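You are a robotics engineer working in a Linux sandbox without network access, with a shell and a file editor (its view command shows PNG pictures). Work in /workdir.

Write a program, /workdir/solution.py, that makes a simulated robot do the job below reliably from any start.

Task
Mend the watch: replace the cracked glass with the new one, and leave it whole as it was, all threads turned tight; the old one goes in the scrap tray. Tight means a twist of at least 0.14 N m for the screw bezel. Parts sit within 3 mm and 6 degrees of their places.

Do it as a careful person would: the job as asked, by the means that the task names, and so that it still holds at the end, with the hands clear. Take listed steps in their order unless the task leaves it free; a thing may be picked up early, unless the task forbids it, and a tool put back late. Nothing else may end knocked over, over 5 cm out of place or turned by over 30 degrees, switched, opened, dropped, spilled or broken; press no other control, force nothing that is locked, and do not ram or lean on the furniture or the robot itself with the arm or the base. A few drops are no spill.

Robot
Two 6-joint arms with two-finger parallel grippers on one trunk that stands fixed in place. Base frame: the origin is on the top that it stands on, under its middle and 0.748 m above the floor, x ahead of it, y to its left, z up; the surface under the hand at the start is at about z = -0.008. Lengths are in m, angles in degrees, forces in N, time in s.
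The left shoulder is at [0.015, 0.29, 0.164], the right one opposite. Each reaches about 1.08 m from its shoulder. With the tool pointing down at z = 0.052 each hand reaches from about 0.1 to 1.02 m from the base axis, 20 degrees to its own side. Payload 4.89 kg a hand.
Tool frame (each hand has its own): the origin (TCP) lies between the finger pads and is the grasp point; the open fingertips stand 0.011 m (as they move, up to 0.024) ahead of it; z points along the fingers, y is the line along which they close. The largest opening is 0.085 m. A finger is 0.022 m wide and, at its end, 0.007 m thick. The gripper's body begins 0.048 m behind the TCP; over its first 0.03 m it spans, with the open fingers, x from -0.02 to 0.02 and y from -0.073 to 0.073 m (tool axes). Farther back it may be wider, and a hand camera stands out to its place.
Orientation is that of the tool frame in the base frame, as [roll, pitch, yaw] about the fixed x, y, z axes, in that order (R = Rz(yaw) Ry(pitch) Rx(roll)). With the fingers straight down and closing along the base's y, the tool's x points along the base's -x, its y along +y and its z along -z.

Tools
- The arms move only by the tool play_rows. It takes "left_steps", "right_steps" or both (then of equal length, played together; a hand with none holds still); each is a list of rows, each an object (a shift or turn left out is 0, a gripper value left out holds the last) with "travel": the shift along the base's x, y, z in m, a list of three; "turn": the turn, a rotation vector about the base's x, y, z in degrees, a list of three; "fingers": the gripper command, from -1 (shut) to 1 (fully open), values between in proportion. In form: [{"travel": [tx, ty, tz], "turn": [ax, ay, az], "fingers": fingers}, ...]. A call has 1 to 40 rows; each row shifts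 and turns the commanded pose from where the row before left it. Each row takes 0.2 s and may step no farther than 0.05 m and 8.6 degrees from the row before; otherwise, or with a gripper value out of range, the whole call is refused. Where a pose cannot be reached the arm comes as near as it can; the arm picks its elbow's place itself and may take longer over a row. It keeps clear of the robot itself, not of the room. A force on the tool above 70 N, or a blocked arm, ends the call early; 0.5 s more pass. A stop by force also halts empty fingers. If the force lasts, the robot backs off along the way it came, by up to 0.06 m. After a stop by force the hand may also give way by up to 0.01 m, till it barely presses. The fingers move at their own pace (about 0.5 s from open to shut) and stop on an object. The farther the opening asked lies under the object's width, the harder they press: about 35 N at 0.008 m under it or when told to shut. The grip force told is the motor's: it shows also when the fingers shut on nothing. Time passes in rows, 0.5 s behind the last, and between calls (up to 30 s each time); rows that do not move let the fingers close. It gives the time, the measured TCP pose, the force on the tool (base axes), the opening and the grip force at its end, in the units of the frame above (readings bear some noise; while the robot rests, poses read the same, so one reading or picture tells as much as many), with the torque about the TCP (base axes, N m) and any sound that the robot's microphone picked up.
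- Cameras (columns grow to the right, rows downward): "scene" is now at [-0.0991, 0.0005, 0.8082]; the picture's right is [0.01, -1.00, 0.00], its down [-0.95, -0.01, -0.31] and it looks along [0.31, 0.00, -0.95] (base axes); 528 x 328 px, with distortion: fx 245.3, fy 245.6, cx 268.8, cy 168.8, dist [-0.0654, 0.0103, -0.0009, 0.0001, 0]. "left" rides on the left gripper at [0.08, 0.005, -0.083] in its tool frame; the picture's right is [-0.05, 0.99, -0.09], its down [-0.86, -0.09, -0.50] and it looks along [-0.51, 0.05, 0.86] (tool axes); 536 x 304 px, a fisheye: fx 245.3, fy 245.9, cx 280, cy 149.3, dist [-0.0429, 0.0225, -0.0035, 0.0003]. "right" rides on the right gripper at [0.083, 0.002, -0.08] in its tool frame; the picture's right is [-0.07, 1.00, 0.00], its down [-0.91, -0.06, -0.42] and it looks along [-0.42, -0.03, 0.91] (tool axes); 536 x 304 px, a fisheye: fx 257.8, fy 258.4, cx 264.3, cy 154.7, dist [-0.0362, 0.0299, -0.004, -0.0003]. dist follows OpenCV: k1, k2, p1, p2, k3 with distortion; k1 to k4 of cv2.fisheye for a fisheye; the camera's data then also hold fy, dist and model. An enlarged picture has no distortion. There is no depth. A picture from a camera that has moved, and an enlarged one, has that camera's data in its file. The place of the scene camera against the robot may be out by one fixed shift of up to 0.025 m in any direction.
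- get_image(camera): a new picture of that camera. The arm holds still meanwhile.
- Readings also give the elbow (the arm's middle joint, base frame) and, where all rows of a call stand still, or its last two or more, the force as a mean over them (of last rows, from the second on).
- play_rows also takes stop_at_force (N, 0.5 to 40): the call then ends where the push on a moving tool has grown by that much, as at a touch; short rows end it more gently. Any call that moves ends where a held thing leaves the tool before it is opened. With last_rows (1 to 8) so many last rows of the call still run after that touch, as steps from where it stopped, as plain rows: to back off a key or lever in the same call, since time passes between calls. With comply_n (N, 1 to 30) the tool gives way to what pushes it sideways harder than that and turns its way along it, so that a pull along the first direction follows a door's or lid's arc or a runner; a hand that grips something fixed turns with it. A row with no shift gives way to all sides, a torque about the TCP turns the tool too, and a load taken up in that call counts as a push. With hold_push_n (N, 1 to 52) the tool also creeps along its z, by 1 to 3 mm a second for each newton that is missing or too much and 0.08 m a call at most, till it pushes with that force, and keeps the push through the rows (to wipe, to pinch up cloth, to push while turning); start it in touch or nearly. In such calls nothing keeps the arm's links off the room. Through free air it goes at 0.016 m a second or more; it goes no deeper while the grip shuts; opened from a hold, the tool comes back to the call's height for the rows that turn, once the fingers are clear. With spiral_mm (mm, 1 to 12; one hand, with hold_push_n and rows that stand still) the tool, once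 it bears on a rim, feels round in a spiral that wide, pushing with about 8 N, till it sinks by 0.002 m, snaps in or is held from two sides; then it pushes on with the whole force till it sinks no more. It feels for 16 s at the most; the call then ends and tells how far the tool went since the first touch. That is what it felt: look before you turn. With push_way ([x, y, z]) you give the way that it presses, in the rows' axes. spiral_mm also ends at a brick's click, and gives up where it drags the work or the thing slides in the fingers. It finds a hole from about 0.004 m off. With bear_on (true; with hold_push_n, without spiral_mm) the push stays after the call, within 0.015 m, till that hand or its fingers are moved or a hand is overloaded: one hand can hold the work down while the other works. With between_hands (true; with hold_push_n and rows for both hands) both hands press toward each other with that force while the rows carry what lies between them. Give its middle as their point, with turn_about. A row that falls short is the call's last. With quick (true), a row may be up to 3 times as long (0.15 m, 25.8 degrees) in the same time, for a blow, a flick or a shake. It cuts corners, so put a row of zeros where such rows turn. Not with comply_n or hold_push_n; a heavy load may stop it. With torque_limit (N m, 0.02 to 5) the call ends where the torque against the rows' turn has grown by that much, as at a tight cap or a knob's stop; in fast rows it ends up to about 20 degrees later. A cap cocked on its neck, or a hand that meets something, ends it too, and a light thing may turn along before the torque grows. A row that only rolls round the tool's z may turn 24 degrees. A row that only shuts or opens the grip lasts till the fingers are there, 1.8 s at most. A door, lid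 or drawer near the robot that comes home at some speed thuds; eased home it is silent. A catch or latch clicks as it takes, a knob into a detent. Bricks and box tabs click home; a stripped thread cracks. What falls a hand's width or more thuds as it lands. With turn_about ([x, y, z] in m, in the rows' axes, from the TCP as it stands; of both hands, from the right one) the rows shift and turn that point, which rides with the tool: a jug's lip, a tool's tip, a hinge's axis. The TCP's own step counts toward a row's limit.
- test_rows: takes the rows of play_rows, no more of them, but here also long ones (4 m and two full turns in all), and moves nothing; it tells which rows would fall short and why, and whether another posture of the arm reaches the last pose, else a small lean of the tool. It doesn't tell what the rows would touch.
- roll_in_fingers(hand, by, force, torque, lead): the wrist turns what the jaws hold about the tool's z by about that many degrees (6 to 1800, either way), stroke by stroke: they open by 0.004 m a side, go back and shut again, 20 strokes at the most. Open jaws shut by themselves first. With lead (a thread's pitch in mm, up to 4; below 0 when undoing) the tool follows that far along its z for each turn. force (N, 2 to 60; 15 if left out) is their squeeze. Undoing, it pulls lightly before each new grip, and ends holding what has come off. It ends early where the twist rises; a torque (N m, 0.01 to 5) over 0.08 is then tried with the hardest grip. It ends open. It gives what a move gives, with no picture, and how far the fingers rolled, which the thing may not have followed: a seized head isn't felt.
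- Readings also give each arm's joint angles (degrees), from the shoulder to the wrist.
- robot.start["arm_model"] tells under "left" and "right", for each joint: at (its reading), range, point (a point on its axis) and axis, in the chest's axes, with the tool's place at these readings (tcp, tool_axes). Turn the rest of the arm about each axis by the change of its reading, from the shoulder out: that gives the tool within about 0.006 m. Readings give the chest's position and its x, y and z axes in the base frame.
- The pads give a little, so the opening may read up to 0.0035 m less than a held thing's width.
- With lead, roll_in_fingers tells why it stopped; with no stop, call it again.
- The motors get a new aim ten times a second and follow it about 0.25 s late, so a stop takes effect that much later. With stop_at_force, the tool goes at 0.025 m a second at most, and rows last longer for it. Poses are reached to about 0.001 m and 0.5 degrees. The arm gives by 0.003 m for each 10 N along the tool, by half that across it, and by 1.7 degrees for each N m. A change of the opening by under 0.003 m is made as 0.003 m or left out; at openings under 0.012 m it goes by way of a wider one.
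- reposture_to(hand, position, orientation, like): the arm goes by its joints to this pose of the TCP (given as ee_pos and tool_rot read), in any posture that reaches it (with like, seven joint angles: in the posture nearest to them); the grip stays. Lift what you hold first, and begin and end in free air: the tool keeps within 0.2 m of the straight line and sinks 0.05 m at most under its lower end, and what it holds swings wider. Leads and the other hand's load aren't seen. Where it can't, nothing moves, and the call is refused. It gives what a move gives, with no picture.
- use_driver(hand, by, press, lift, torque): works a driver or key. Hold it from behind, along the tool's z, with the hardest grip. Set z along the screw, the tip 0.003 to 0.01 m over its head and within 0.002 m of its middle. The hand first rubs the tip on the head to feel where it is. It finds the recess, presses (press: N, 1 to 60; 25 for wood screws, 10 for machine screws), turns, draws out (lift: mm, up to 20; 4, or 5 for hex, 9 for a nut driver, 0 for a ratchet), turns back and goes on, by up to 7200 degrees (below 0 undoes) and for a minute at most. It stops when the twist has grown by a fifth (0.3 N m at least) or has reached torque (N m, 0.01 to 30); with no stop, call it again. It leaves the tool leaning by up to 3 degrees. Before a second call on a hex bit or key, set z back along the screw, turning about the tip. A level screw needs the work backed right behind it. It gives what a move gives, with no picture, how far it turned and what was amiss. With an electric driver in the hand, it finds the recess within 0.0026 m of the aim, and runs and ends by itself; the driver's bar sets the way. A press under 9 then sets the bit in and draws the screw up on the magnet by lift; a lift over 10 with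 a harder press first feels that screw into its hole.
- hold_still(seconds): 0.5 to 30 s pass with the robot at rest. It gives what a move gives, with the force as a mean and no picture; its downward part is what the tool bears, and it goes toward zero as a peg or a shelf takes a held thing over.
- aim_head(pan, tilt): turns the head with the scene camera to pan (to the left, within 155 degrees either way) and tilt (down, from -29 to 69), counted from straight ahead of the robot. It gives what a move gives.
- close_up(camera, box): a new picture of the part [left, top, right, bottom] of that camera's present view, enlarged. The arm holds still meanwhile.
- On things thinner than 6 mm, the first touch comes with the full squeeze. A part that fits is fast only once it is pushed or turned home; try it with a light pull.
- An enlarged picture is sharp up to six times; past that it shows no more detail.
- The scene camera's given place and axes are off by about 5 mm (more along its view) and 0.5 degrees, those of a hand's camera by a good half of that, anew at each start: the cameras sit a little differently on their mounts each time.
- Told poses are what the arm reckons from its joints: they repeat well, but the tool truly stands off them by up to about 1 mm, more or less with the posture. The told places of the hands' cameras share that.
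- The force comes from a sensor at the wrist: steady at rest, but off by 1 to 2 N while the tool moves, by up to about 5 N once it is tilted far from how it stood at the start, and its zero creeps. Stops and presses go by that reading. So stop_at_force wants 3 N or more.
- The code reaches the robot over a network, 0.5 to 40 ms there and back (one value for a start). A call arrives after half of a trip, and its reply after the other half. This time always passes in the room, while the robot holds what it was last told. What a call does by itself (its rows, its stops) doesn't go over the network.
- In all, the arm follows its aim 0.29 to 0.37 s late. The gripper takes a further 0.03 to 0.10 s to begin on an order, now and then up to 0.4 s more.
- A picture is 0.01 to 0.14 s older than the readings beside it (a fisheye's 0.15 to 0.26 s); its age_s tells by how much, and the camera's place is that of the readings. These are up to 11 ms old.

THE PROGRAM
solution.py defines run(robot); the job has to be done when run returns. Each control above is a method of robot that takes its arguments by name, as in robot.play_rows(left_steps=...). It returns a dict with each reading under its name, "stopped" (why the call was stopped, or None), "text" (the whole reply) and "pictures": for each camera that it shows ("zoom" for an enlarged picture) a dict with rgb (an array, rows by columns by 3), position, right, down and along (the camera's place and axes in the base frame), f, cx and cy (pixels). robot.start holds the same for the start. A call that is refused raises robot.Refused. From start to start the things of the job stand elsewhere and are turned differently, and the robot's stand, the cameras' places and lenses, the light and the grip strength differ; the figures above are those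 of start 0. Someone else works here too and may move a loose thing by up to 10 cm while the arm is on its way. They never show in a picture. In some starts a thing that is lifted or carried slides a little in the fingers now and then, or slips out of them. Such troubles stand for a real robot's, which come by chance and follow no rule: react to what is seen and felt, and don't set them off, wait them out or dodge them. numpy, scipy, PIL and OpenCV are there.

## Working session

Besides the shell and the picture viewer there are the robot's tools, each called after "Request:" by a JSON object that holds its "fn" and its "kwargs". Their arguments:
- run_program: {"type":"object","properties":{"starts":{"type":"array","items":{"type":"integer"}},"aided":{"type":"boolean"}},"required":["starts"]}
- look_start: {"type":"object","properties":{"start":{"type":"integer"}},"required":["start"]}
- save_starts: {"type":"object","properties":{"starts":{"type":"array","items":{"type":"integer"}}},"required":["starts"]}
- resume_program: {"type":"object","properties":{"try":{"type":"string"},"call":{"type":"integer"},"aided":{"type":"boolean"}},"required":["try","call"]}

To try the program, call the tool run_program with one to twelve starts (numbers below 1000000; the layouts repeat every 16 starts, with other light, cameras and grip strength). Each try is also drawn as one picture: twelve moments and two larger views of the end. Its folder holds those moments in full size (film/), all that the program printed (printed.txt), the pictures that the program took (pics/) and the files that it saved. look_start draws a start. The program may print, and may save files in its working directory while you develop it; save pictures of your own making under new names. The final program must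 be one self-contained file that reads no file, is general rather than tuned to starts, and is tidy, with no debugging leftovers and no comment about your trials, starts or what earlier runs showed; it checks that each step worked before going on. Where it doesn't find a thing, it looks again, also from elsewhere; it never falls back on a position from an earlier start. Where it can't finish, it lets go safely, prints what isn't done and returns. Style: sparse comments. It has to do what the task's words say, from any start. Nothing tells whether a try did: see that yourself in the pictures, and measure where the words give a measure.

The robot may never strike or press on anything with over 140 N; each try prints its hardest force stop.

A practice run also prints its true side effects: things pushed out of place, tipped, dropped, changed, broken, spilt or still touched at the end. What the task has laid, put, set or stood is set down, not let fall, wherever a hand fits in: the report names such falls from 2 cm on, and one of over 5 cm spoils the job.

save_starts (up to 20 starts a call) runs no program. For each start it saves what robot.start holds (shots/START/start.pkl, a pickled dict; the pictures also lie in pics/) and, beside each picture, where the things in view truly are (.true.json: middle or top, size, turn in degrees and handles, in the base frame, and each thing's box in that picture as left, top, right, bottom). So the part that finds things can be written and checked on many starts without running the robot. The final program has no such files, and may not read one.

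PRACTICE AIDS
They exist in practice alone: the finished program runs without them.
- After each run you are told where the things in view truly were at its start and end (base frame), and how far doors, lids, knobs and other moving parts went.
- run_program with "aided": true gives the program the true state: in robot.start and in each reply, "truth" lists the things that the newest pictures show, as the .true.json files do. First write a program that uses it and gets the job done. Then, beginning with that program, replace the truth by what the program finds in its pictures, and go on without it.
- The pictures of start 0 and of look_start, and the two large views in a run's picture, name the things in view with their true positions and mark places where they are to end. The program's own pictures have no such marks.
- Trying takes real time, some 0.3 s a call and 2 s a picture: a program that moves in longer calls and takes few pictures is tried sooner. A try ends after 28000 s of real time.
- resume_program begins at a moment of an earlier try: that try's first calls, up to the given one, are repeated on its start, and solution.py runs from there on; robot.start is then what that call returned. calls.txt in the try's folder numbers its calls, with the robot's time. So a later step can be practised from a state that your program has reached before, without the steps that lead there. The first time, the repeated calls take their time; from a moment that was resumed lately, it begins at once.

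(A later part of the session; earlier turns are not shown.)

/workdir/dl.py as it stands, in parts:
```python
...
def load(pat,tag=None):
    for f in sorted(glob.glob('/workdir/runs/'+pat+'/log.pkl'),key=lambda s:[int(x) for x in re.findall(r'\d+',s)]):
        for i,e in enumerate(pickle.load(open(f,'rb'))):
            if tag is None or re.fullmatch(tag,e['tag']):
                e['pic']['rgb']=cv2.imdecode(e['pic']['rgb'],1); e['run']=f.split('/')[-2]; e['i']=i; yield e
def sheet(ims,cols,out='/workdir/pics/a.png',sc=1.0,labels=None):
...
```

Request:
{"fn": "run_program", "kwargs": {"starts": [2000,2001,2002,2003,2004,2005,2006,2007,2008,2009,2010,2011]}}

```text
start 2000: the program ran to its end; ended at 817 s after 554 calls; force stops 0; side effects: none; picture: runs/058_start2000/film.png
truly, at the start (base frame, m): new glass middle [0.167, 0.01, -0.003], turned -59.0 degrees; watch lid middle [0.097, 0.059, 0.033], turned -84.0 degrees; cracked glass middle [0.097, 0.059, 0.032], turned -84.0 degrees; scrap tray top [0.119, -0.2, -0.005], turned -163.0 degrees; leaflet middle [0.437, -0.044, 0.126], turned -95.0 degrees
truly, at the end (base frame, m): new glass middle [0.096, 0.059, 0.032], turned -59.0 degrees; sealing ring middle [0.096, 0.059, 0.031], turned -48.0 degrees; screw bezel middle [0.097, 0.059, 0.031], turned -72.0 degrees; watch lid middle [0.097, 0.059, 0.033], turned -114.0 degrees; cracked glass middle [0.118, -0.202, 0.001], turned 29.0 degrees; scrap tray top [0.119, -0.2, -0.005], turned -163.0 degrees; scrap tray middle [0.119, -0.2, 0.0], turned -163.0 degrees; leaflet middle [0.437, -0.044, 0.126], turned -95.0 degrees; white frame middle [0.3, -0.97, 0.012], turned -84.0 degrees; lens rest middle [0.408, -0.959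, 0.002], turned -84.0 degrees; frame rest middle [0.298, -0.971, -0.001], turned -84.0 degrees
The watch is mended.

start 2001: the program ran to its end; ended at 1020 s after 771 calls; force stops 0; side effects: none; picture: runs/058_start2001/film.png
truly, at the start (base frame, m): new glass middle [0.066, 0.176, 0.004], turned -165.0 degrees; watch lid middle [0.106, 0.076, 0.041], turned -89.0 degrees; cracked glass middle [0.106, 0.076, 0.039], turned -89.0 degrees; scrap tray top [0.12, -0.207, 0.002], turned -96.0 degrees; leaflet middle [0.365, -0.05, 0.129], turned -86.0 degrees
truly, at the end (base frame, m): new glass middle [0.106, 0.076, 0.039], turned -136.0 degrees; sealing ring middle [0.105, 0.076, 0.038], turned -64.0 degrees; screw bezel middle [0.106, 0.076, 0.039], turned -61.0 degrees; watch lid middle [0.106, 0.076, 0.041], turned -88.0 degrees; cracked glass middle [0.122, -0.204, 0.008], turned -80.0 degrees; scrap tray top [0.12, -0.207, 0.002], turned -96.0 degrees; leaflet middle [0.365, -0.05, 0.129], turned -86.0 degrees; scrap tray middle [0.12, -0.207, 0.007], turned -96.0 degrees; lens rest middle [0.333, -0.964, 0.007], turned -89.0 degrees; white frame middle [0.225, -0.967, 0.02], turned -89.0 degrees; frame rest middle [0.223, -0.967, 0.006], turned -89.0 degrees
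The watch is mended.

start 2002: the program ran to its end; ended at 846 s after 584 calls; force stops 0; side effects: none; picture: runs/058_start2002/film.png
truly, at the start (base frame, m): new glass middle [0.11, -0.012, 0.005], turned 168.0 degrees; watch lid middle [0.164, 0.111, 0.04], turned -88.0 degrees; cracked glass middle [0.164, 0.111, 0.039], turned -88.0 degrees; scrap tray top [0.184, -0.187, 0.003], turned -105.0 degrees; leaflet middle [0.432, 0.18, 0.138], turned -105.0 degrees; scrap tray middle [0.184, -0.187, 0.009], turned -105.0 degrees
truly, at the end (base frame, m): new glass middle [0.164, 0.111, 0.039], turned 168.0 degrees; sealing ring middle [0.164, 0.111, 0.038], turned -21.0 degrees; screw bezel middle [0.164, 0.111, 0.038], turned -54.0 degrees; watch lid middle [0.164, 0.111, 0.04], turned -88.0 degrees; cracked glass middle [0.187, -0.182, 0.009], turned -36.0 degrees; scrap tray top [0.184, -0.187, 0.003], turned -105.0 degrees; leaflet middle [0.432, 0.18, 0.138], turned -105.0 degrees; scrap tray middle [0.184, -0.187, 0.009], turned -105.0 degrees; white frame middle [0.296, -0.929, 0.019], turned -88.0 degrees; lens rest middle [0.404, -0.926, 0.009], turned -88.0 degrees; frame rest middle [0.294, -0.93, 0.006], turned -88.0 degrees
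The watch is mended.

start 2003: the program ran to its end; ended at 774 s after 543 calls; force stops 0; side effects: none; picture: runs/058_start2003/film.png
truly, at the start (base frame, m): new glass middle [0.274, -0.037, -0.004], turned 148.0 degrees; sealing ring middle [0.165, 0.156, 0.029], turned -88.0 degrees; watch lid middle [0.165, 0.156, 0.031], turned -88.0 degrees; cracked glass middle [0.165, 0.156, 0.03], turned -88.0 degrees; scrap tray top [0.191, -0.131, -0.006], turned -82.0 degrees; leaflet middle [0.524, 0.114, 0.133], turned -73.0 degrees
truly, at the end (base frame, m): new glass middle [0.165, 0.155, 0.03], turned 148.0 degrees; sealing ring middle [0.165, 0.155, 0.029], turned -60.0 degrees; screw bezel middle [0.165, 0.156, 0.029], turned -43.0 degrees; watch lid middle [0.165, 0.156, 0.031], turned -12.0 degrees; cracked glass middle [0.194, -0.128, -0.001], turned -78.0 degrees; scrap tray top [0.191, -0.131, -0.006], turned -82.0 degrees; scrap tray middle [0.191, -0.131, -0.001], turned -82.0 degrees; leaflet middle [0.524, 0.114, 0.133], turned -73.0 degrees; white frame middle [0.3, -0.885, 0.011], turned -88.0 degrees; lens rest middle [0.408, -0.881, 0.0], turned -88.0 degrees; frame rest middle [0.298, -0.885, -0.002], turned -88.0 degrees
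The watch is mended.

start 2004: the program ran to its end; ended at 916 s after 643 calls; force stops 0; side effects: none; picture: runs/058_start2004/film.png
truly, at the start (base frame, m): new glass middle [0.21, 0.168, -0.001], turned -158.0 degrees; sealing ring middle [0.191, 0.055, 0.035], turned -95.0 degrees; watch lid middle [0.191, 0.055, 0.038], turned -95.0 degrees; cracked glass middle [0.191, 0.055, 0.037], turned -95.0 degrees; scrap tray top [0.167, -0.139, -0.003], turned 146.0 degrees; leaflet middle [0.452, -0.083, 0.136], turned -81.0 degrees
truly, at the end (base frame, m): new glass middle [0.191, 0.055, 0.037], turned -157.0 degrees; sealing ring middle [0.191, 0.055, 0.035], turned -11.0 degrees; screw bezel middle [0.191, 0.055, 0.036], turned 92.0 degrees; watch lid middle [0.191, 0.055, 0.038], turned -95.0 degrees; cracked glass middle [0.169, -0.137, 0.003], turned 30.0 degrees; scrap tray top [0.167, -0.139, -0.003], turned 146.0 degrees; scrap tray middle [0.167, -0.139, 0.002], turned 146.0 degrees; leaflet middle [0.452, -0.083, 0.136], turned -81.0 degrees; lens rest middle [0.297, -1.005, 0.002], turned -95.0 degrees; white frame middle [0.19, -0.995, 0.013], turned -95.0 degrees
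The watch is mended.

start 2005: the program ran to its end; ended at 823 s after 549 calls; force stops 0; side effects: none; picture: runs/058_start2005/film.png
truly, at the start (base frame, m): new glass middle [0.267, 0.049, -0.001], turned 111.0 degrees; sealing ring middle [0.163, 0.142, 0.032], turned -84.0 degrees; watch lid middle [0.163, 0.142, 0.034], turned -84.0 degrees; cracked glass middle [0.163, 0.142, 0.033], turned -84.0 degrees; scrap tray top [0.216, -0.125, -0.002], turned -84.0 degrees; leaflet middle [0.437, 0.209, 0.135], turned -80.0 degrees; scrap tray middle [0.216, -0.125, 0.002], turned -84.0 degrees
truly, at the end (base frame, m): new glass middle [0.163, 0.143, 0.033], turned 110.0 degrees; sealing ring middle [0.163, 0.143, 0.032], turned -65.0 degrees; screw bezel middle [0.163, 0.142, 0.032], turned 4.0 degrees; watch lid middle [0.163, 0.142, 0.034], turned -84.0 degrees; cracked glass middle [0.217, -0.121, 0.003], turned -78.0 degrees; scrap tray top [0.216, -0.126, -0.002], turned -84.0 degrees; leaflet middle [0.437, 0.209, 0.135], turned -80.0 degrees; scrap tray middle [0.216, -0.126, 0.002], turned -84.0 degrees; white frame middle [0.363, -0.887, 0.015], turned -84.0 degrees; frame rest middle [0.361, -0.887, 0.002], turned -84.0 degrees; lens rest middle [0.471, -0.877, 0.004], turned -84.0 degrees
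The watch is mended.

start 2006: the program ran to its end; ended at 803 s after 552 calls; force stops 0; side effects: none; picture: runs/058_start2006/film.png
truly, at the start (base frame, m): new glass middle [0.165, 0.071, 0.006], turned -9.0 degrees; watch lid middle [0.094, 0.115, 0.042], turned -97.0 degrees; cracked glass middle [0.094, 0.115, 0.041], turned -97.0 degrees; scrap tray top [0.115, -0.11, 0.004], turned 30.0 degrees; leaflet middle [0.38, 0.096, 0.136], turned -108.0 degrees
truly, at the end (base frame, m): new glass middle [0.094, 0.115, 0.041], turned -9.0 degrees; sealing ring middle [0.094, 0.115, 0.04], turned -81.0 degrees; screw bezel middle [0.094, 0.115, 0.04], turned -83.0 degrees; watch lid middle [0.094, 0.115, 0.042], turned -102.0 degrees; cracked glass middle [0.118, -0.107, 0.01], turned -127.0 degrees; scrap tray top [0.115, -0.11, 0.004], turned 30.0 degrees; scrap tray middle [0.115, -0.11, 0.009], turned 30.0 degrees; leaflet middle [0.38, 0.096, 0.136], turned -108.0 degrees; lens rest middle [0.179, -0.946, 0.009], turned -97.0 degrees
The watch is mended.

start 2007: the program ran to its end; ended at 791 s after 509 calls; force stops 0; side effects: none; picture: runs/058_start2007/film.png
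truly, at the start (base frame, m): new glass middle [0.193, -0.049, -0.004], turned 57.0 degrees; sealing ring middle [0.191, 0.141, 0.031], turned -95.0 degrees; watch lid middle [0.191, 0.141, 0.034], turned -95.0 degrees; cracked glass middle [0.191, 0.141, 0.032], turned -95.0 degrees; scrap tray top [0.187, -0.146, -0.006], turned -89.0 degrees; leaflet middle [0.435, 0.088, 0.117], turned -85.0 degrees
truly, at the end (base frame, m): 
The watch is mended.

start 2008: the program ran to its end; ended at 787 s after 527 calls; force stops 0; side effects: none; picture: runs/058_start2008/film.png
truly, at the start (base frame, m): new glass middle [0.137, 0.003, -0.001], turned 32.0 degrees; sealing ring middle [0.136, 0.148, 0.035], turned -84.0 degrees; watch lid middle [0.136, 0.148, 0.038], turned -84.0 degrees; cracked glass middle [0.136, 0.148, 0.037], turned -84.0 degrees; scrap tray top [0.178, -0.148, -0.002], turned -93.0 degrees; leaflet middle [0.416, 0.049, 0.116], turned -69.0 degrees
truly, at the end (base frame, m): new glass middle [0.136, 0.148, 0.037], turned 33.0 degrees; sealing ring middle [0.136, 0.148, 0.035], turned -76.0 degrees; screw bezel middle [0.136, 0.148, 0.036], turned -9.0 degrees; watch lid middle [0.136, 0.148, 0.038], turned -83.0 degrees; cracked glass middle [0.178, -0.145, 0.004], turned -70.0 degrees; scrap tray top [0.178, -0.148, -0.002], turned -93.0 degrees; leaflet middle [0.416, 0.049, 0.116], turned -69.0 degrees; scrap tray middle [0.178, -0.148, 0.003], turned -93.0 degrees; white frame middle [0.35, -0.879, 0.015], turned -84.0 degrees; frame rest middle [0.348, -0.879, 0.001], turned -84.0 degrees; lens rest middle [0.458, -0.867, 0.003], turned -84.0 degrees
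The watch is mended.

start 2009: the program ran to its end; ended at 799 s after 509 calls; force stops 0; side effects: none; picture: runs/058_start2009/film.png
truly, at the start (base frame, m): new glass middle [0.284, -0.009, -0.004], turned -99.0 degrees; sealing ring middle [0.196, 0.131, 0.031], turned -97.0 degrees; watch lid middle [0.196, 0.131, 0.034], turned -97.0 degrees; cracked glass middle [0.196, 0.131, 0.033], turned -97.0 degrees; scrap tray top [0.17, -0.138, -0.006], turned -92.0 degrees; leaflet middle [0.551, -0.034, 0.134], turned -90.0 degrees
truly, at the end (base frame, m): new glass middle [0.196, 0.131, 0.033], turned -98.0 degrees; sealing ring middle [0.196, 0.131, 0.031], turned -81.0 degrees; screw bezel middle [0.196, 0.131, 0.032], turned 34.0 degrees; watch lid middle [0.196, 0.131, 0.034], turned -96.0 degrees; cracked glass middle [0.173, -0.135, 0.0], turned -98.0 degrees; scrap tray top [0.17, -0.138, -0.006], turned -92.0 degrees; scrap tray middle [0.17, -0.138, -0.001], turned -92.0 degrees; leaflet middle [0.551, -0.034, 0.134], turned -90.0 degrees; lens rest middle [0.28, -0.931, 0.0], turned -97.0 degrees; white frame middle [0.173, -0.918, 0.011], turned -97.0 degrees; frame rest middle [0.171, -0.918, -0.002], turned -97.0 degrees
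The watch is mended.

start 2010: the program ran to its end; ended at 830 s after 573 calls; force stops 0; side effects: none; picture: runs/058_start2010/film.png
truly, at the start (base frame, m): new glass middle [0.194, 0.026, 0.0], turned 10.0 degrees; watch lid middle [0.154, 0.125, 0.037], turned -92.0 degrees; cracked glass middle [0.154, 0.125, 0.036], turned -92.0 degrees; scrap tray top [0.12, -0.18, -0.001], turned -109.0 degrees; leaflet middle [0.481, 0.082, 0.135], turned -88.0 degrees
truly, at the end (base frame, m): new glass middle [0.154, 0.125, 0.036], turned 12.0 degrees; sealing ring middle [0.154, 0.125, 0.035], turned -33.0 degrees; screw bezel middle [0.154, 0.125, 0.035], turned 74.0 degrees; watch lid middle [0.154, 0.125, 0.037], turned -92.0 degrees; cracked glass middle [0.122, -0.175, 0.004], turned -37.0 degrees; scrap tray top [0.12, -0.18, -0.001], turned -109.0 degrees; leaflet middle [0.481, 0.082, 0.135], turned -88.0 degrees; scrap tray middle [0.12, -0.18, 0.004], turned -109.0 degrees; lens rest middle [0.324, -0.926, 0.004], turned -92.0 degrees; white frame middle [0.216, -0.922, 0.015], turned -92.0 degrees; frame rest middle [0.214, -0.922, 0.002], turned -92.0 degrees
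The watch is mended.

start 2011: the program ran to its end; ended at 811 s after 545 calls; force stops 0; side effects: none; picture: runs/058_start2011/film.png
truly, at the start (base frame, m): new glass middle [0.257, 0.044, 0.004], turned 126.0 degrees; watch lid middle [0.204, -0.07, 0.038], turned 97.0 degrees; cracked glass middle [0.204, -0.07, 0.037], turned 97.0 degrees; scrap tray top [0.163, 0.232, 0.002], turned 91.0 degrees
truly, at the end (base frame, m): new glass middle [0.204, -0.07, 0.037], turned 126.0 degrees; sealing ring middle [0.204, -0.07, 0.036], turned 115.0 degrees; screw bezel middle [0.204, -0.07, 0.036], turned -142.0 degrees; watch lid middle [0.204, -0.07, 0.038], turned 101.0 degrees; cracked glass middle [0.161, 0.232, 0.008], turned 137.0 degrees; scrap tray top [0.163, 0.232, 0.002], turned 91.0 degrees; scrap tray middle [0.163, 0.232, 0.008], turned 91.0 degrees; leaflet middle [-0.171, -0.037, 0.129], turned 95.0 degrees
The watch is mended.
```

View /workdir/runs/058_start2007/film.png

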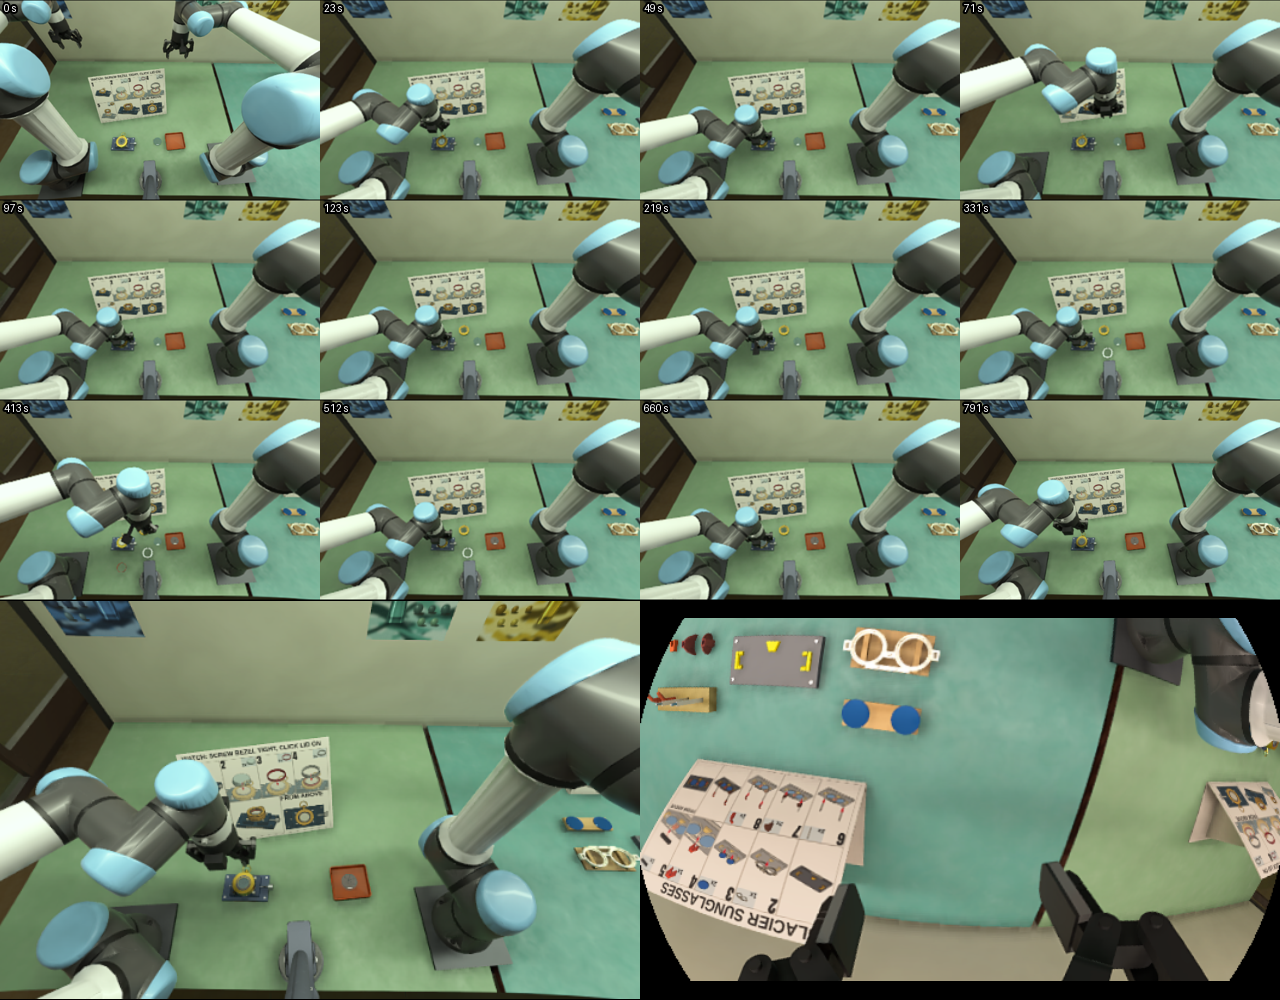

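```bash
cd /workdir && ls runs/058_start2007; ls runs/058_start2007/pics | tail -8; head -c 1500 runs/058_start2007/calls.txt; echo; tail -12 runs/058_start2007/calls.txt | cut -c1-260; for d in runs/058_*; do echo $d $(grep -c -i "left the tool" $d/calls.txt) $(grep -c -i "thud" $d/calls.txt) $(grep -c -i "snap" $d/calls.txt); done
```

```text
calls.txt
film
film.png
pics
printed.txt
solution.py
501_zoom.json
501_zoom.png
507_zoom.json
507_zoom.png
513_zoom.json
513_zoom.png
525_zoom.json
525_zoom.png
1 1.1 s play_rows
2 2.1 s play_rows
3 3.0 s play_rows
4 5.9 s play_rows
5 6.8 s play_rows
6 11.3 s play_rows
7 14.2 s play_rows
8 17.4 s play_rows
9 17.4 s test_rows
10 17.4 s test_rows
11 18.7 s play_rows
12 19.9 s play_rows
13 20.9 s hold_still
14 21.0 s get_image
15 21.1 s test_rows
16 21.1 s test_rows
17 22.9 s play_rows
18 23.9 s hold_still
19 23.9 s close_up
20 24.2 s test_rows
21 24.2 s test_rows
22 25.2 s play_rows
23 26.3 s hold_still
24 26.3 s close_up
25 26.5 s test_rows
26 26.5 s test_rows
27 29.4 s play_rows
28 30.4 s hold_still
29 30.4 s close_up
30 30.6 s test_rows
31 30.6 s test_rows
32 33.6 s play_rows
33 34.6 s hold_still
34 34.6 s close_up
35 34.9 s test_rows
36 34.9 s test_rows
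37 36.9 s play_rows
38 37.9 s hold_still
39 37.9 s close_up
40 39.2 s play_rows
41 39.2 s test_rows
42 43.1 s play_rows
43 43.9 s play_rows
44 49.3 s play_rows
45 50.4 s play_rows
46 50.4 s test_rows
47 51.2 s play_rows
48 51.2 s test_rows
49 51.2 s test_rows
50 53.3 s play_rows
51 54.3 s play_rows
52 55.4 s hold_still
53 55.4 s get_image
54 55.5 s test_rows
55 56.7 s play_rows
56 56.7 s test_rows
57 58.6 s play_rows
58 59.6 s play_rows
59 62.2 s play_rows
60 63.7 s play_rows
61 63.7 s test_rows
62 64.5 s play_rows
63 64.5 s test_rows
64 64.5 s test_rows
65 66.4 s play_rows
66 67.4 s play_rows
67 68.5 s hold_still
68 68.5 s get_image
69 68.6 s test_rows
70 68.6 s test_rows
71 69.5 s play_rows
72 70.3 s play_rows
73 71.3 s hold_still
74 71.3 s get_image
75 71.4 s test_rows
76 71.4 s 
498 779.6 s test_rows
499 780.5 s play_rows
500 781.3 s play_rows
501 781.3 s test_rows
502 782.2 s play_rows
503 783.0 s play_rows
504 785.8 s play_rows
505 786.6 s play_rows
506 786.7 s test_rows
507 787.5 s play_rows
508 788.6 s play_rows
509 790.6 s play_rows
runs/058_start2000 0 0 0
runs/058_start2001 0 0 0
runs/058_start2002 0 0 0
runs/058_start2003 0 0 0
runs/058_start2004 0 0 0
runs/058_start2005 0 0 0
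runs/058_start2006 0 0 0
runs/058_start2007 0 0 0
runs/058_start2008 0 0 0
runs/058_start2009 0 0 0
runs/058_start2010 0 0 0
runs/058_start2011 0 0 0
```

```bash
cd /workdir && cat > t21.py <<'EOF'
import sys,glob,cv2,json,numpy as np
from dl import sheet
ims=[];lab=[]
for r in sys.argv[3:]:
    for f in sorted(glob.glob(f'runs/{r}/pics/*_zoom.png')):
        j=json.load(open(f[:-4]+'.json'))
        pos=j.get('position')
        if pos[2]>0.27: continue
        ims.append(cv2.resize(cv2.imread(f)[...,::-1],(int(sys.argv[2]),)*2,interpolation=cv2.INTER_AREA)); lab.append(r[-4:]+' '+f.split('/')[-1][:3])
sheet(ims,int(sys.argv[1]),labels=lab); print(len(ims))
EOF
python t21.py 12 128 058_start2007 058_start2000 058_start2003 058_start2001
```

```text
85
```

View /workdir/pics/a.png

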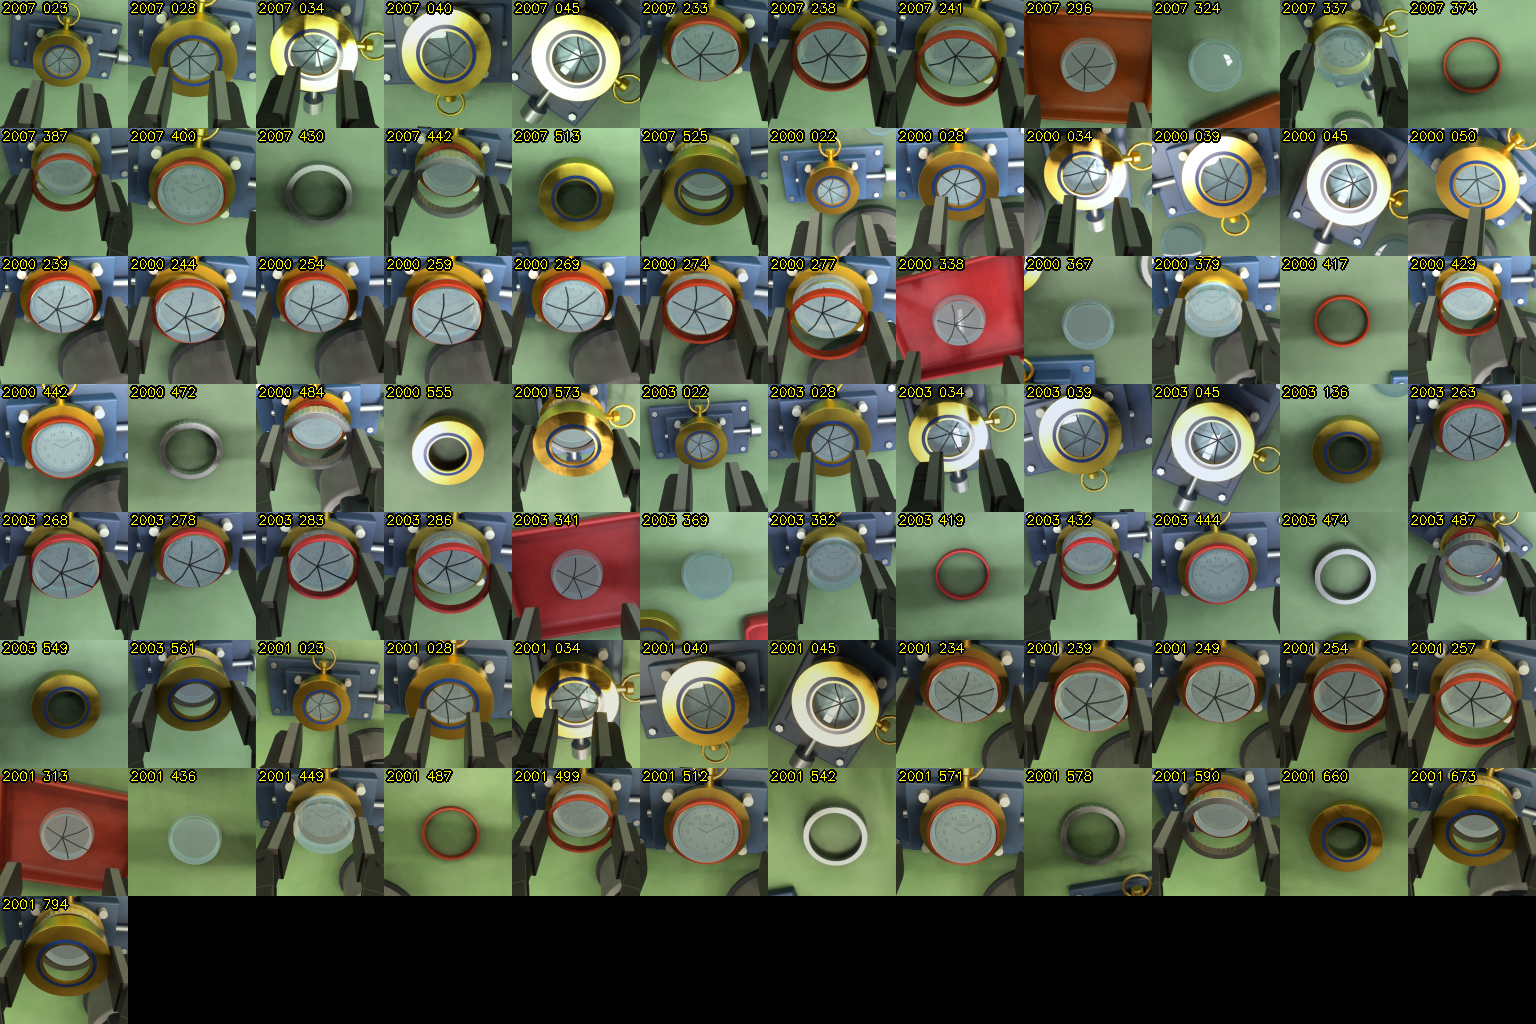

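```bash
cd /workdir && grep -v test_rows runs/058_start2001/calls.txt | awk '$1>635' | awk '{printf "%s:%s:%s ", $1,$2,substr($4,1,5)}'; echo; for d in runs/058_*; do python - "$d" <<'EOF'
import sys,glob,json
d=sys.argv[1]; n=0; hi=0
for f in sorted(glob.glob(d+'/pics/*_zoom.json')):
    if json.load(open(f))['position'][2]<=0.27: n+=1
    else: hi+=1
print(d,n,hi,len(glob.glob(d+'/pics/*_left.json'))+len(glob.glob(d+'/pics/*_right.json')))
EOF
done; cp solution.py final_v5.py; cat main.py devtail.py > solution.py
```

```text
636:873.0:play_ 637:875.7:play_ 638:878.8:play_ 639:880.2:play_ 640:881.1:play_ 642:882.1:play_ 643:883.0:play_ 645:884.0:play_ 646:884.9:play_ 647:887.7:play_ 648:888.6:play_ 650:889.6:play_ 651:890.5:play_ 653:891.5:play_ 654:892.4:play_ 655:895.0:play_ 656:898.1:play_ 657:899.2:play_ 658:900.2:play_ 660:901.1:play_ 661:902.1:play_ 663:903.0:play_ 664:904.0:play_ 665:906.7:play_ 666:907.6:play_ 668:908.6:play_ 669:909.5:play_ 671:910.5:play_ 672:911.4:play_ 673:914.0:play_ 674:917.1:play_ 675:918.6:play_ 676:919.6:play_ 678:920.5:play_ 679:921.5:play_ 681:922.4:play_ 682:923.4:play_ 683:926.0:play_ 684:927.0:play_ 686:927.9:play_ 689:930.1:play_ 690:931.3:play_ 691:932.3:hold_ 692:932.3:get_i 695:934.0:play_ 696:934.9:play_ 697:936.0:hold_ 698:936.0:get_i 701:938.1:play_ 702:939.0:play_ 703:940.1:hold_ 704:940.1:get_i 707:943.4:play_ 708:944.3:play_ 709:945.4:hold_ 710:945.4:get_i 713:948.5:play_ 714:949.4:play_ 715:950.5:hold_ 716:950.5:get_i 718:951.9:play_ 719:952.9:play_ 720:953.9:hold_ 721:953.9:close 723:958.6:play_ 724:959.5:play_ 725:960.6:hold_ 726:960.6:close 728:963.0:play_ 729:963.9:play_ 730:965.0:hold_ 731:965.0:close 732:969.5:play_ 734:971.9:play_ 735:972.8:play_ 736:977.3:play_ 737:978.4:play_ 738:982.6:play_ 739:983.5:play_ 742:984.5:play_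 743:985.5:hold_ 744:985.6:close 745:989.2:play_ 746:992.3:play_ 747:993.4:play_ 748:995.0:play_ 749:996.1:play_ 751:997.1:play_ 752:998.2:play_ 754:999.2:play_ 755:1000.1:play_ 756:1003.0:play_ 757:1006.1:play_ 758:1007.4:play_ 759:1008.4:play_ 761:1009.3:play_ 762:1010.2:play_ 764:1011.2:play_ 765:1012.1:play_ 766:1015.1:play_ 767:1016.0:play_ 769:1017.0:play_ 770:1018.1:play_ 771:1020.0:play_ 
runs/058_start2000 23 24 12
runs/058_start2001 23 27 18
runs/058_start2002 29 24 11
runs/058_start2003 21 24 12
runs/058_start2004 34 24 12
runs/058_start2005 21 24 12
runs/058_start2006 20 24 12
runs/058_start2007 18 24 11
runs/058_start2008 20 24 11
runs/058_start2009 18 24 11
runs/058_start2010 28 24 11
runs/058_start2011 21 24 13
```

Request:
{"fn": "run_program", "kwargs": {"starts": [2000,2001,2002,2004,2010], "aided": true}}

```text
start 2000: the program ran to its end; ended at 1212 s after 877 calls; force stops 0; side effects: none; picture: runs/059_start2000/film.png
truly, at the start (base frame, m): new glass middle [0.167, 0.01, -0.003], turned -59.0 degrees; watch lid middle [0.097, 0.059, 0.033], turned -84.0 degrees; cracked glass middle [0.097, 0.059, 0.032], turned -84.0 degrees; scrap tray top [0.119, -0.2, -0.005], turned -163.0 degrees; leaflet middle [0.437, -0.044, 0.126], turned -95.0 degrees
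truly, at the end (base frame, m): new glass middle [0.096, 0.059, 0.032], turned -59.0 degrees; sealing ring middle [0.097, 0.059, 0.031], turned -172.0 degrees; screw bezel middle [0.097, 0.059, 0.031], turned -72.0 degrees; watch lid middle [0.097, 0.059, 0.033], turned -114.0 degrees; cracked glass middle [0.118, -0.201, 0.001], turned -95.0 degrees; scrap tray top [0.119, -0.2, -0.005], turned -163.0 degrees; scrap tray middle [0.119, -0.2, 0.0], turned -163.0 degrees; leaflet middle [0.437, -0.044, 0.126], turned -95.0 degrees; white frame middle [0.3, -0.97, 0.012], turned -84.0 degrees; lens rest middle [0.408, -0.959, 0.002], turned -84.0 degrees; frame rest middle [0.298, -0.971, -0.001], turned -84.0 degrees
The watch is mended.
END [(1, -8), (1, -9), (1, -9), (1, -7)] 1

start 2001: the program ran to its end; ended at 1024 s after 774 calls; force stops 0; side effects: none; picture: runs/059_start2001/film.png
truly, at the start (base frame, m): new glass middle [0.066, 0.176, 0.004], turned -165.0 degrees; watch lid middle [0.106, 0.076, 0.041], turned -89.0 degrees; cracked glass middle [0.106, 0.076, 0.039], turned -89.0 degrees; scrap tray top [0.12, -0.207, 0.002], turned -96.0 degrees; leaflet middle [0.365, -0.05, 0.129], turned -86.0 degrees
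truly, at the end (base frame, m): new glass middle [0.106, 0.076, 0.039], turned -136.0 degrees; sealing ring middle [0.106, 0.076, 0.038], turned -1.0 degrees; screw bezel middle [0.106, 0.076, 0.039], turned -50.0 degrees; watch lid middle [0.106, 0.076, 0.041], turned -85.0 degrees; cracked glass middle [0.122, -0.204, 0.008], turned -20.0 degrees; scrap tray top [0.12, -0.207, 0.002], turned -96.0 degrees; leaflet middle [0.365, -0.05, 0.129], turned -86.0 degrees; scrap tray middle [0.12, -0.207, 0.007], turned -96.0 degrees; lens rest middle [0.333, -0.964, 0.007], turned -89.0 degrees; white frame middle [0.225, -0.967, 0.02], turned -89.0 degrees; frame rest middle [0.223, -0.967, 0.006], turned -89.0 degrees
R 0 S lid The watch is mended.
END [(1, -8), (1, -9), (1, -8), (1, -6)] 4

start 2002: the program ran to its end; ended at 781 s after 529 calls; force stops 0; side effects: none; picture: runs/059_start2002/film.png
truly, at the start (base frame, m): new glass middle [0.11, -0.012, 0.005], turned 168.0 degrees; watch lid middle [0.164, 0.111, 0.04], turned -88.0 degrees; cracked glass middle [0.164, 0.111, 0.039], turned -88.0 degrees; scrap tray top [0.184, -0.187, 0.003], turned -105.0 degrees; leaflet middle [0.432, 0.18, 0.138], turned -105.0 degrees; scrap tray middle [0.184, -0.187, 0.009], turned -105.0 degrees
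truly, at the end (base frame, m): new glass middle [0.164, 0.111, 0.039], turned 168.0 degrees; sealing ring middle [0.164, 0.111, 0.038], turned -62.0 degrees; screw bezel middle [0.164, 0.111, 0.038], turned -51.0 degrees; watch lid middle [0.164, 0.111, 0.04], turned -88.0 degrees; cracked glass middle [0.186, -0.183, 0.009], turned -78.0 degrees; scrap tray top [0.184, -0.187, 0.003], turned -105.0 degrees; leaflet middle [0.432, 0.18, 0.138], turned -105.0 degrees; scrap tray middle [0.184, -0.187, 0.009], turned -105.0 degrees; white frame middle [0.296, -0.929, 0.019], turned -88.0 degrees; lens rest middle [0.404, -0.926, 0.009], turned -88.0 degrees; frame rest middle [0.294, -0.93, 0.006], turned -88.0 degrees
The watch is mended.
END [(0, -8), (0, -9), (0, -9), (0, -7)] 4

start 2004: the program ran to its end; ended at 871 s after 605 calls; force stops 0; side effects: none; picture: runs/059_start2004/film.png
truly, at the start (base frame, m): new glass middle [0.21, 0.168, -0.001], turned -158.0 degrees; sealing ring middle [0.191, 0.055, 0.035], turned -95.0 degrees; watch lid middle [0.191, 0.055, 0.038], turned -95.0 degrees; cracked glass middle [0.191, 0.055, 0.037], turned -95.0 degrees; scrap tray top [0.167, -0.139, -0.003], turned 146.0 degrees; leaflet middle [0.452, -0.083, 0.136], turned -81.0 degrees
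truly, at the end (base frame, m): new glass middle [0.191, 0.055, 0.037], turned -157.0 degrees; sealing ring middle [0.191, 0.054, 0.035], turned -19.0 degrees; screw bezel middle [0.191, 0.055, 0.036], turned 88.0 degrees; watch lid middle [0.191, 0.055, 0.038], turned -96.0 degrees; cracked glass middle [0.17, -0.136, 0.003], turned 13.0 degrees; scrap tray top [0.167, -0.139, -0.003], turned 146.0 degrees; scrap tray middle [0.167, -0.139, 0.002], turned 146.0 degrees; leaflet middle [0.452, -0.083, 0.136], turned -81.0 degrees; lens rest middle [0.297, -1.005, 0.002], turned -95.0 degrees; white frame middle [0.19, -0.995, 0.013], turned -95.0 degrees
The watch is mended.
END [(0, -8), (1, -10), (0, -9), (0, -7)] 4

start 2010: the program ran to its end; ended at 779 s after 540 calls; force stops 0; side effects: none; picture: runs/059_start2010/film.png
truly, at the start (base frame, m): new glass middle [0.194, 0.026, 0.0], turned 10.0 degrees; watch lid middle [0.154, 0.125, 0.037], turned -92.0 degrees; cracked glass middle [0.154, 0.125, 0.036], turned -92.0 degrees; scrap tray top [0.12, -0.18, -0.001], turned -109.0 degrees; leaflet middle [0.481, 0.082, 0.135], turned -88.0 degrees
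truly, at the end (base frame, m): new glass middle [0.155, 0.125, 0.036], turned 10.0 degrees; sealing ring middle [0.154, 0.125, 0.035], turned -78.0 degrees; screw bezel middle [0.154, 0.125, 0.035], turned 73.0 degrees; watch lid middle [0.154, 0.125, 0.037], turned -93.0 degrees; cracked glass middle [0.122, -0.175, 0.004], turned -92.0 degrees; scrap tray top [0.12, -0.18, -0.001], turned -109.0 degrees; leaflet middle [0.481, 0.082, 0.135], turned -88.0 degrees; scrap tray middle [0.12, -0.18, 0.004], turned -109.0 degrees; lens rest middle [0.324, -0.926, 0.004], turned -92.0 degrees; white frame middle [0.216, -0.922, 0.015], turned -92.0 degrees; frame rest middle [0.214, -0.922, 0.002], turned -92.0 degrees
S bez The watch is mended.
END [(1, -8), (1, -9), (1, -9), (1, -7)] 5
```

```bash
cd /workdir && cp final_v5.py solution.py; for s in 2000 2001 2002 2004 2010; do echo == $s; grep '##' runs/059_start$s/trace.txt | sed 's/ *## //' | tr '\n' ';' | cut -c1-1900; echo; done
```

```text
== 2000
gauge new glass -0.3;gauge bezel -0.4;shift 5.1;shift 5.0;shift 5.0;shift 4.7;shift 4.9;shift inf;shift 4.4;shift 4.9;shift 4.9;shift 5.6;shift 6.0;shift 5.0;shift 5.2;shift 2.1;shift 6.3;shift 5.7;shift 5.5;shift 5.6;shift 6.0;shift 6.7;shift 6.3;shift 6.2;shift 5.9;shift 5.3;shift 5.9;shift 0.4;shift 0.3;tray [ 0.117  -0.2009] 0.198 0.212;tray [ 0.1174 -0.2008] 0.204 0.212;in tray 0.86;on bench new glass [ 0.1669  0.0105 -0.0085] 0.7 0.44;in hand new glass [0.  0.5 0. ] 0.73;settle new glass -0.1 -0.3;gauge new glass -0.2;on bench ring [ 0.174   0.1687 -0.0085] 0.85 0.86;in hand ring [ 0.  -0.2  0. ] 0.77;settle ring -0.6 -0.6;ring [0.2 0.5 0. ] 0.83 1.12;gauge new glass -0.2;on bench bezel [ 0.231  -0.0402 -0.0085] 0.69 0.54;in hand bezel [ 0.  -0.2  0. ] 0.55;settle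 bezel 2.8 2.7;gauge bezel -0.4;gauge new glass -0.3;on bench lid [ 0.222   0.0722 -0.0085] 0.83 0.43;in hand lid [0.  0.5 0. ] 0.83;settle lid 0.6 0.2;gauge lid -0.0;snaps 20 1;

== 2001
gauge new glass -0.1;gauge bezel -0.1;shift 4.4;shift 5.0;shift 4.5;shift 4.8;shift 4.5;shift 5.2;shift 5.3;shift 0.8;shift 1.1;tray [ 0.1211 -0.2084] 0.189 0.209;in tray 0.86;R 0;on bench new glass [ 0.0024 -0.233  -0.0026] 0.76 0.49;in hand new glass [ 0.5 -0.5  0. ] 0.73;settle new glass 0.3 0.2;gauge new glass 0.1;on bench ring [ 0.246   0.2385 -0.0026] 0.82 0.86;in hand ring [-0.2  0.   0. ] 0.74;settle ring -0.5 -0.6;ring [-0.2  0.5  0. ] 0.85 0.95;gauge new glass -0.2;on bench bezel [ 0.1815  0.183  -0.0026] 0.75 0.57;gauge new glass 0.1;ring [-0.2  0.2  0. ] 0.85 0.98;on bench bezel [ 0.2551  0.2346 -0.0026] 0.73 0.58;in hand bezel [ 1.2 -0.7  0. ] 0.56;settle bezel 3.3 3.2;gauge bezel 0.1;gauge new glass 0.1;on bench lid [ 0.1822 -0.0485 -0.0026] 0.88 0.45;SLIPPED lid;on bench lid [ 0.1818 -0.0476 -0.0026] 0.87 0.48;in hand lid [-0.2 -0.7  0. ] 0.86;settle lid 6.1 -0.3;gauge lid -0.1;snaps 20 1;

== 2002
gauge new glass 0.1;gauge bezel -0.0;shift 5.6;shift 0.3;shift 0.6;tray [ 0.1843 -0.1872] 0.205 0.209;in tray 0.88;on bench new glass [ 0.1099 -0.013  -0.0004] 0.61 0.38;in hand new glass [ 0.5 -0.7  0. ] 0.65;settle new glass -0.0 -0.2;gauge new glass 0.1;on bench ring [ 0.0535  0.1598 -0.0004] 0.81 0.88;in hand ring [0.7 0.2 0. ] 0.75;settle ring 0.2 0.1;ring [0.  0.2 0. ] 0.86 1.11;gauge new glass 0.1;on bench bezel [ 0.2387  0.2073 -0.0004] 0.72 0.59;in hand bezel [0.7 0.2 0. ] 0.56;settle bezel 3.9 3.8;gauge bezel -0.0;gauge new glass 0.1;on bench lid [ 0.2058 -0.0242 -0.0004] 0.9 0.54;in hand lid [ 0.2 -0.7  0. ] 0.86;settle lid 1.2 1.0;gauge lid 0.1;snaps 20 1;

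== 2004
gauge new glass 0.0;gauge bezel -0.1;shift 4.9;shift 5.5;shift 3.9;shift 4.4;shift 5.3;shift 4.3;shift 1.6;shift 1.3;tray [ 0.1663 -0.1382] 0.188 0.201;in tray 0.88;on bench new glass [ 0.2105  0.1685 -0.0075] 0.54 0.37;in hand new glass [-0.2  0.   0. ] 0.61;settle new glass 0.1 -0.1;gauge new glass 0.2;on bench ring [ 0.2867  0.192  -0.0075] 0.85 0.88;in hand ring [-0.2 -0.2  0. ] 0.75;settle ring -0.1 -0.2;ring [0. 0. 0.] 0.84 1.08;gauge new glass 0.1;on bench bezel [ 0.1102  0.159  -0.0075] 0.68 0.5;in hand bezel [ 0.5 -0.5  0. ] 0.53;settle bezel 3.4 3.4;gauge bezel -0.2;gauge new glass 0.0;on bench lid [ 0.2615 -0.0642 -0.0075] 0.88 0.46;in hand lid [ 0.2 -0.5  0. ] 0.83;settle lid 1.6 1.5;gauge lid 1.3;snaps 20 0;gauge lid 0.1;snaps 35 1;

== 2010
gauge new glass 0.1;gauge bezel 0.0;shift 0.4;shift 0.3;tray [ 0.1186 -0.1795] 0.203 0.211;in tray 0.87;on bench new glass [ 0.194   0.0259 -0.0062] 0.75 0.47;in hand new glass [-0.7  0.2  0. ] 0.7;settle new glass 0.1 -0.1;gauge new glass 0.0;on bench ring [ 0.2465 -0.0402 -0.0062] 0.8 0.88;in hand ring [-0.2 -0.2  0. ] 0.74;settle ring 0.4 -0.3;ring [0.2 0.2 0. ] 0.85 1.01;gauge new glass 0.1;on bench bezel [ 0.1425 -0.0405 -0.0062] 0.71 0.54;SLIPPED bezel;gauge new glass 0.1;ring [0.2 0.2 0. ] 0.85 1.0;on bench bezel [ 0.1443 -0.0308 -0.0062] 0.71 0.55;in hand bezel [-0.7 -0.5  0. ] 0.59;settle bezel 3.1 3.0;gauge bezel -0.3;gauge new glass 0.1;on bench lid [ 0.2693  0.0633 -0.0062] 0.86 0.48;in hand lid [ 1.9 -0.5  0. ] 0.8;settle lid 1.7 1.6;gauge lid 0.3;snaps 20 1;
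```

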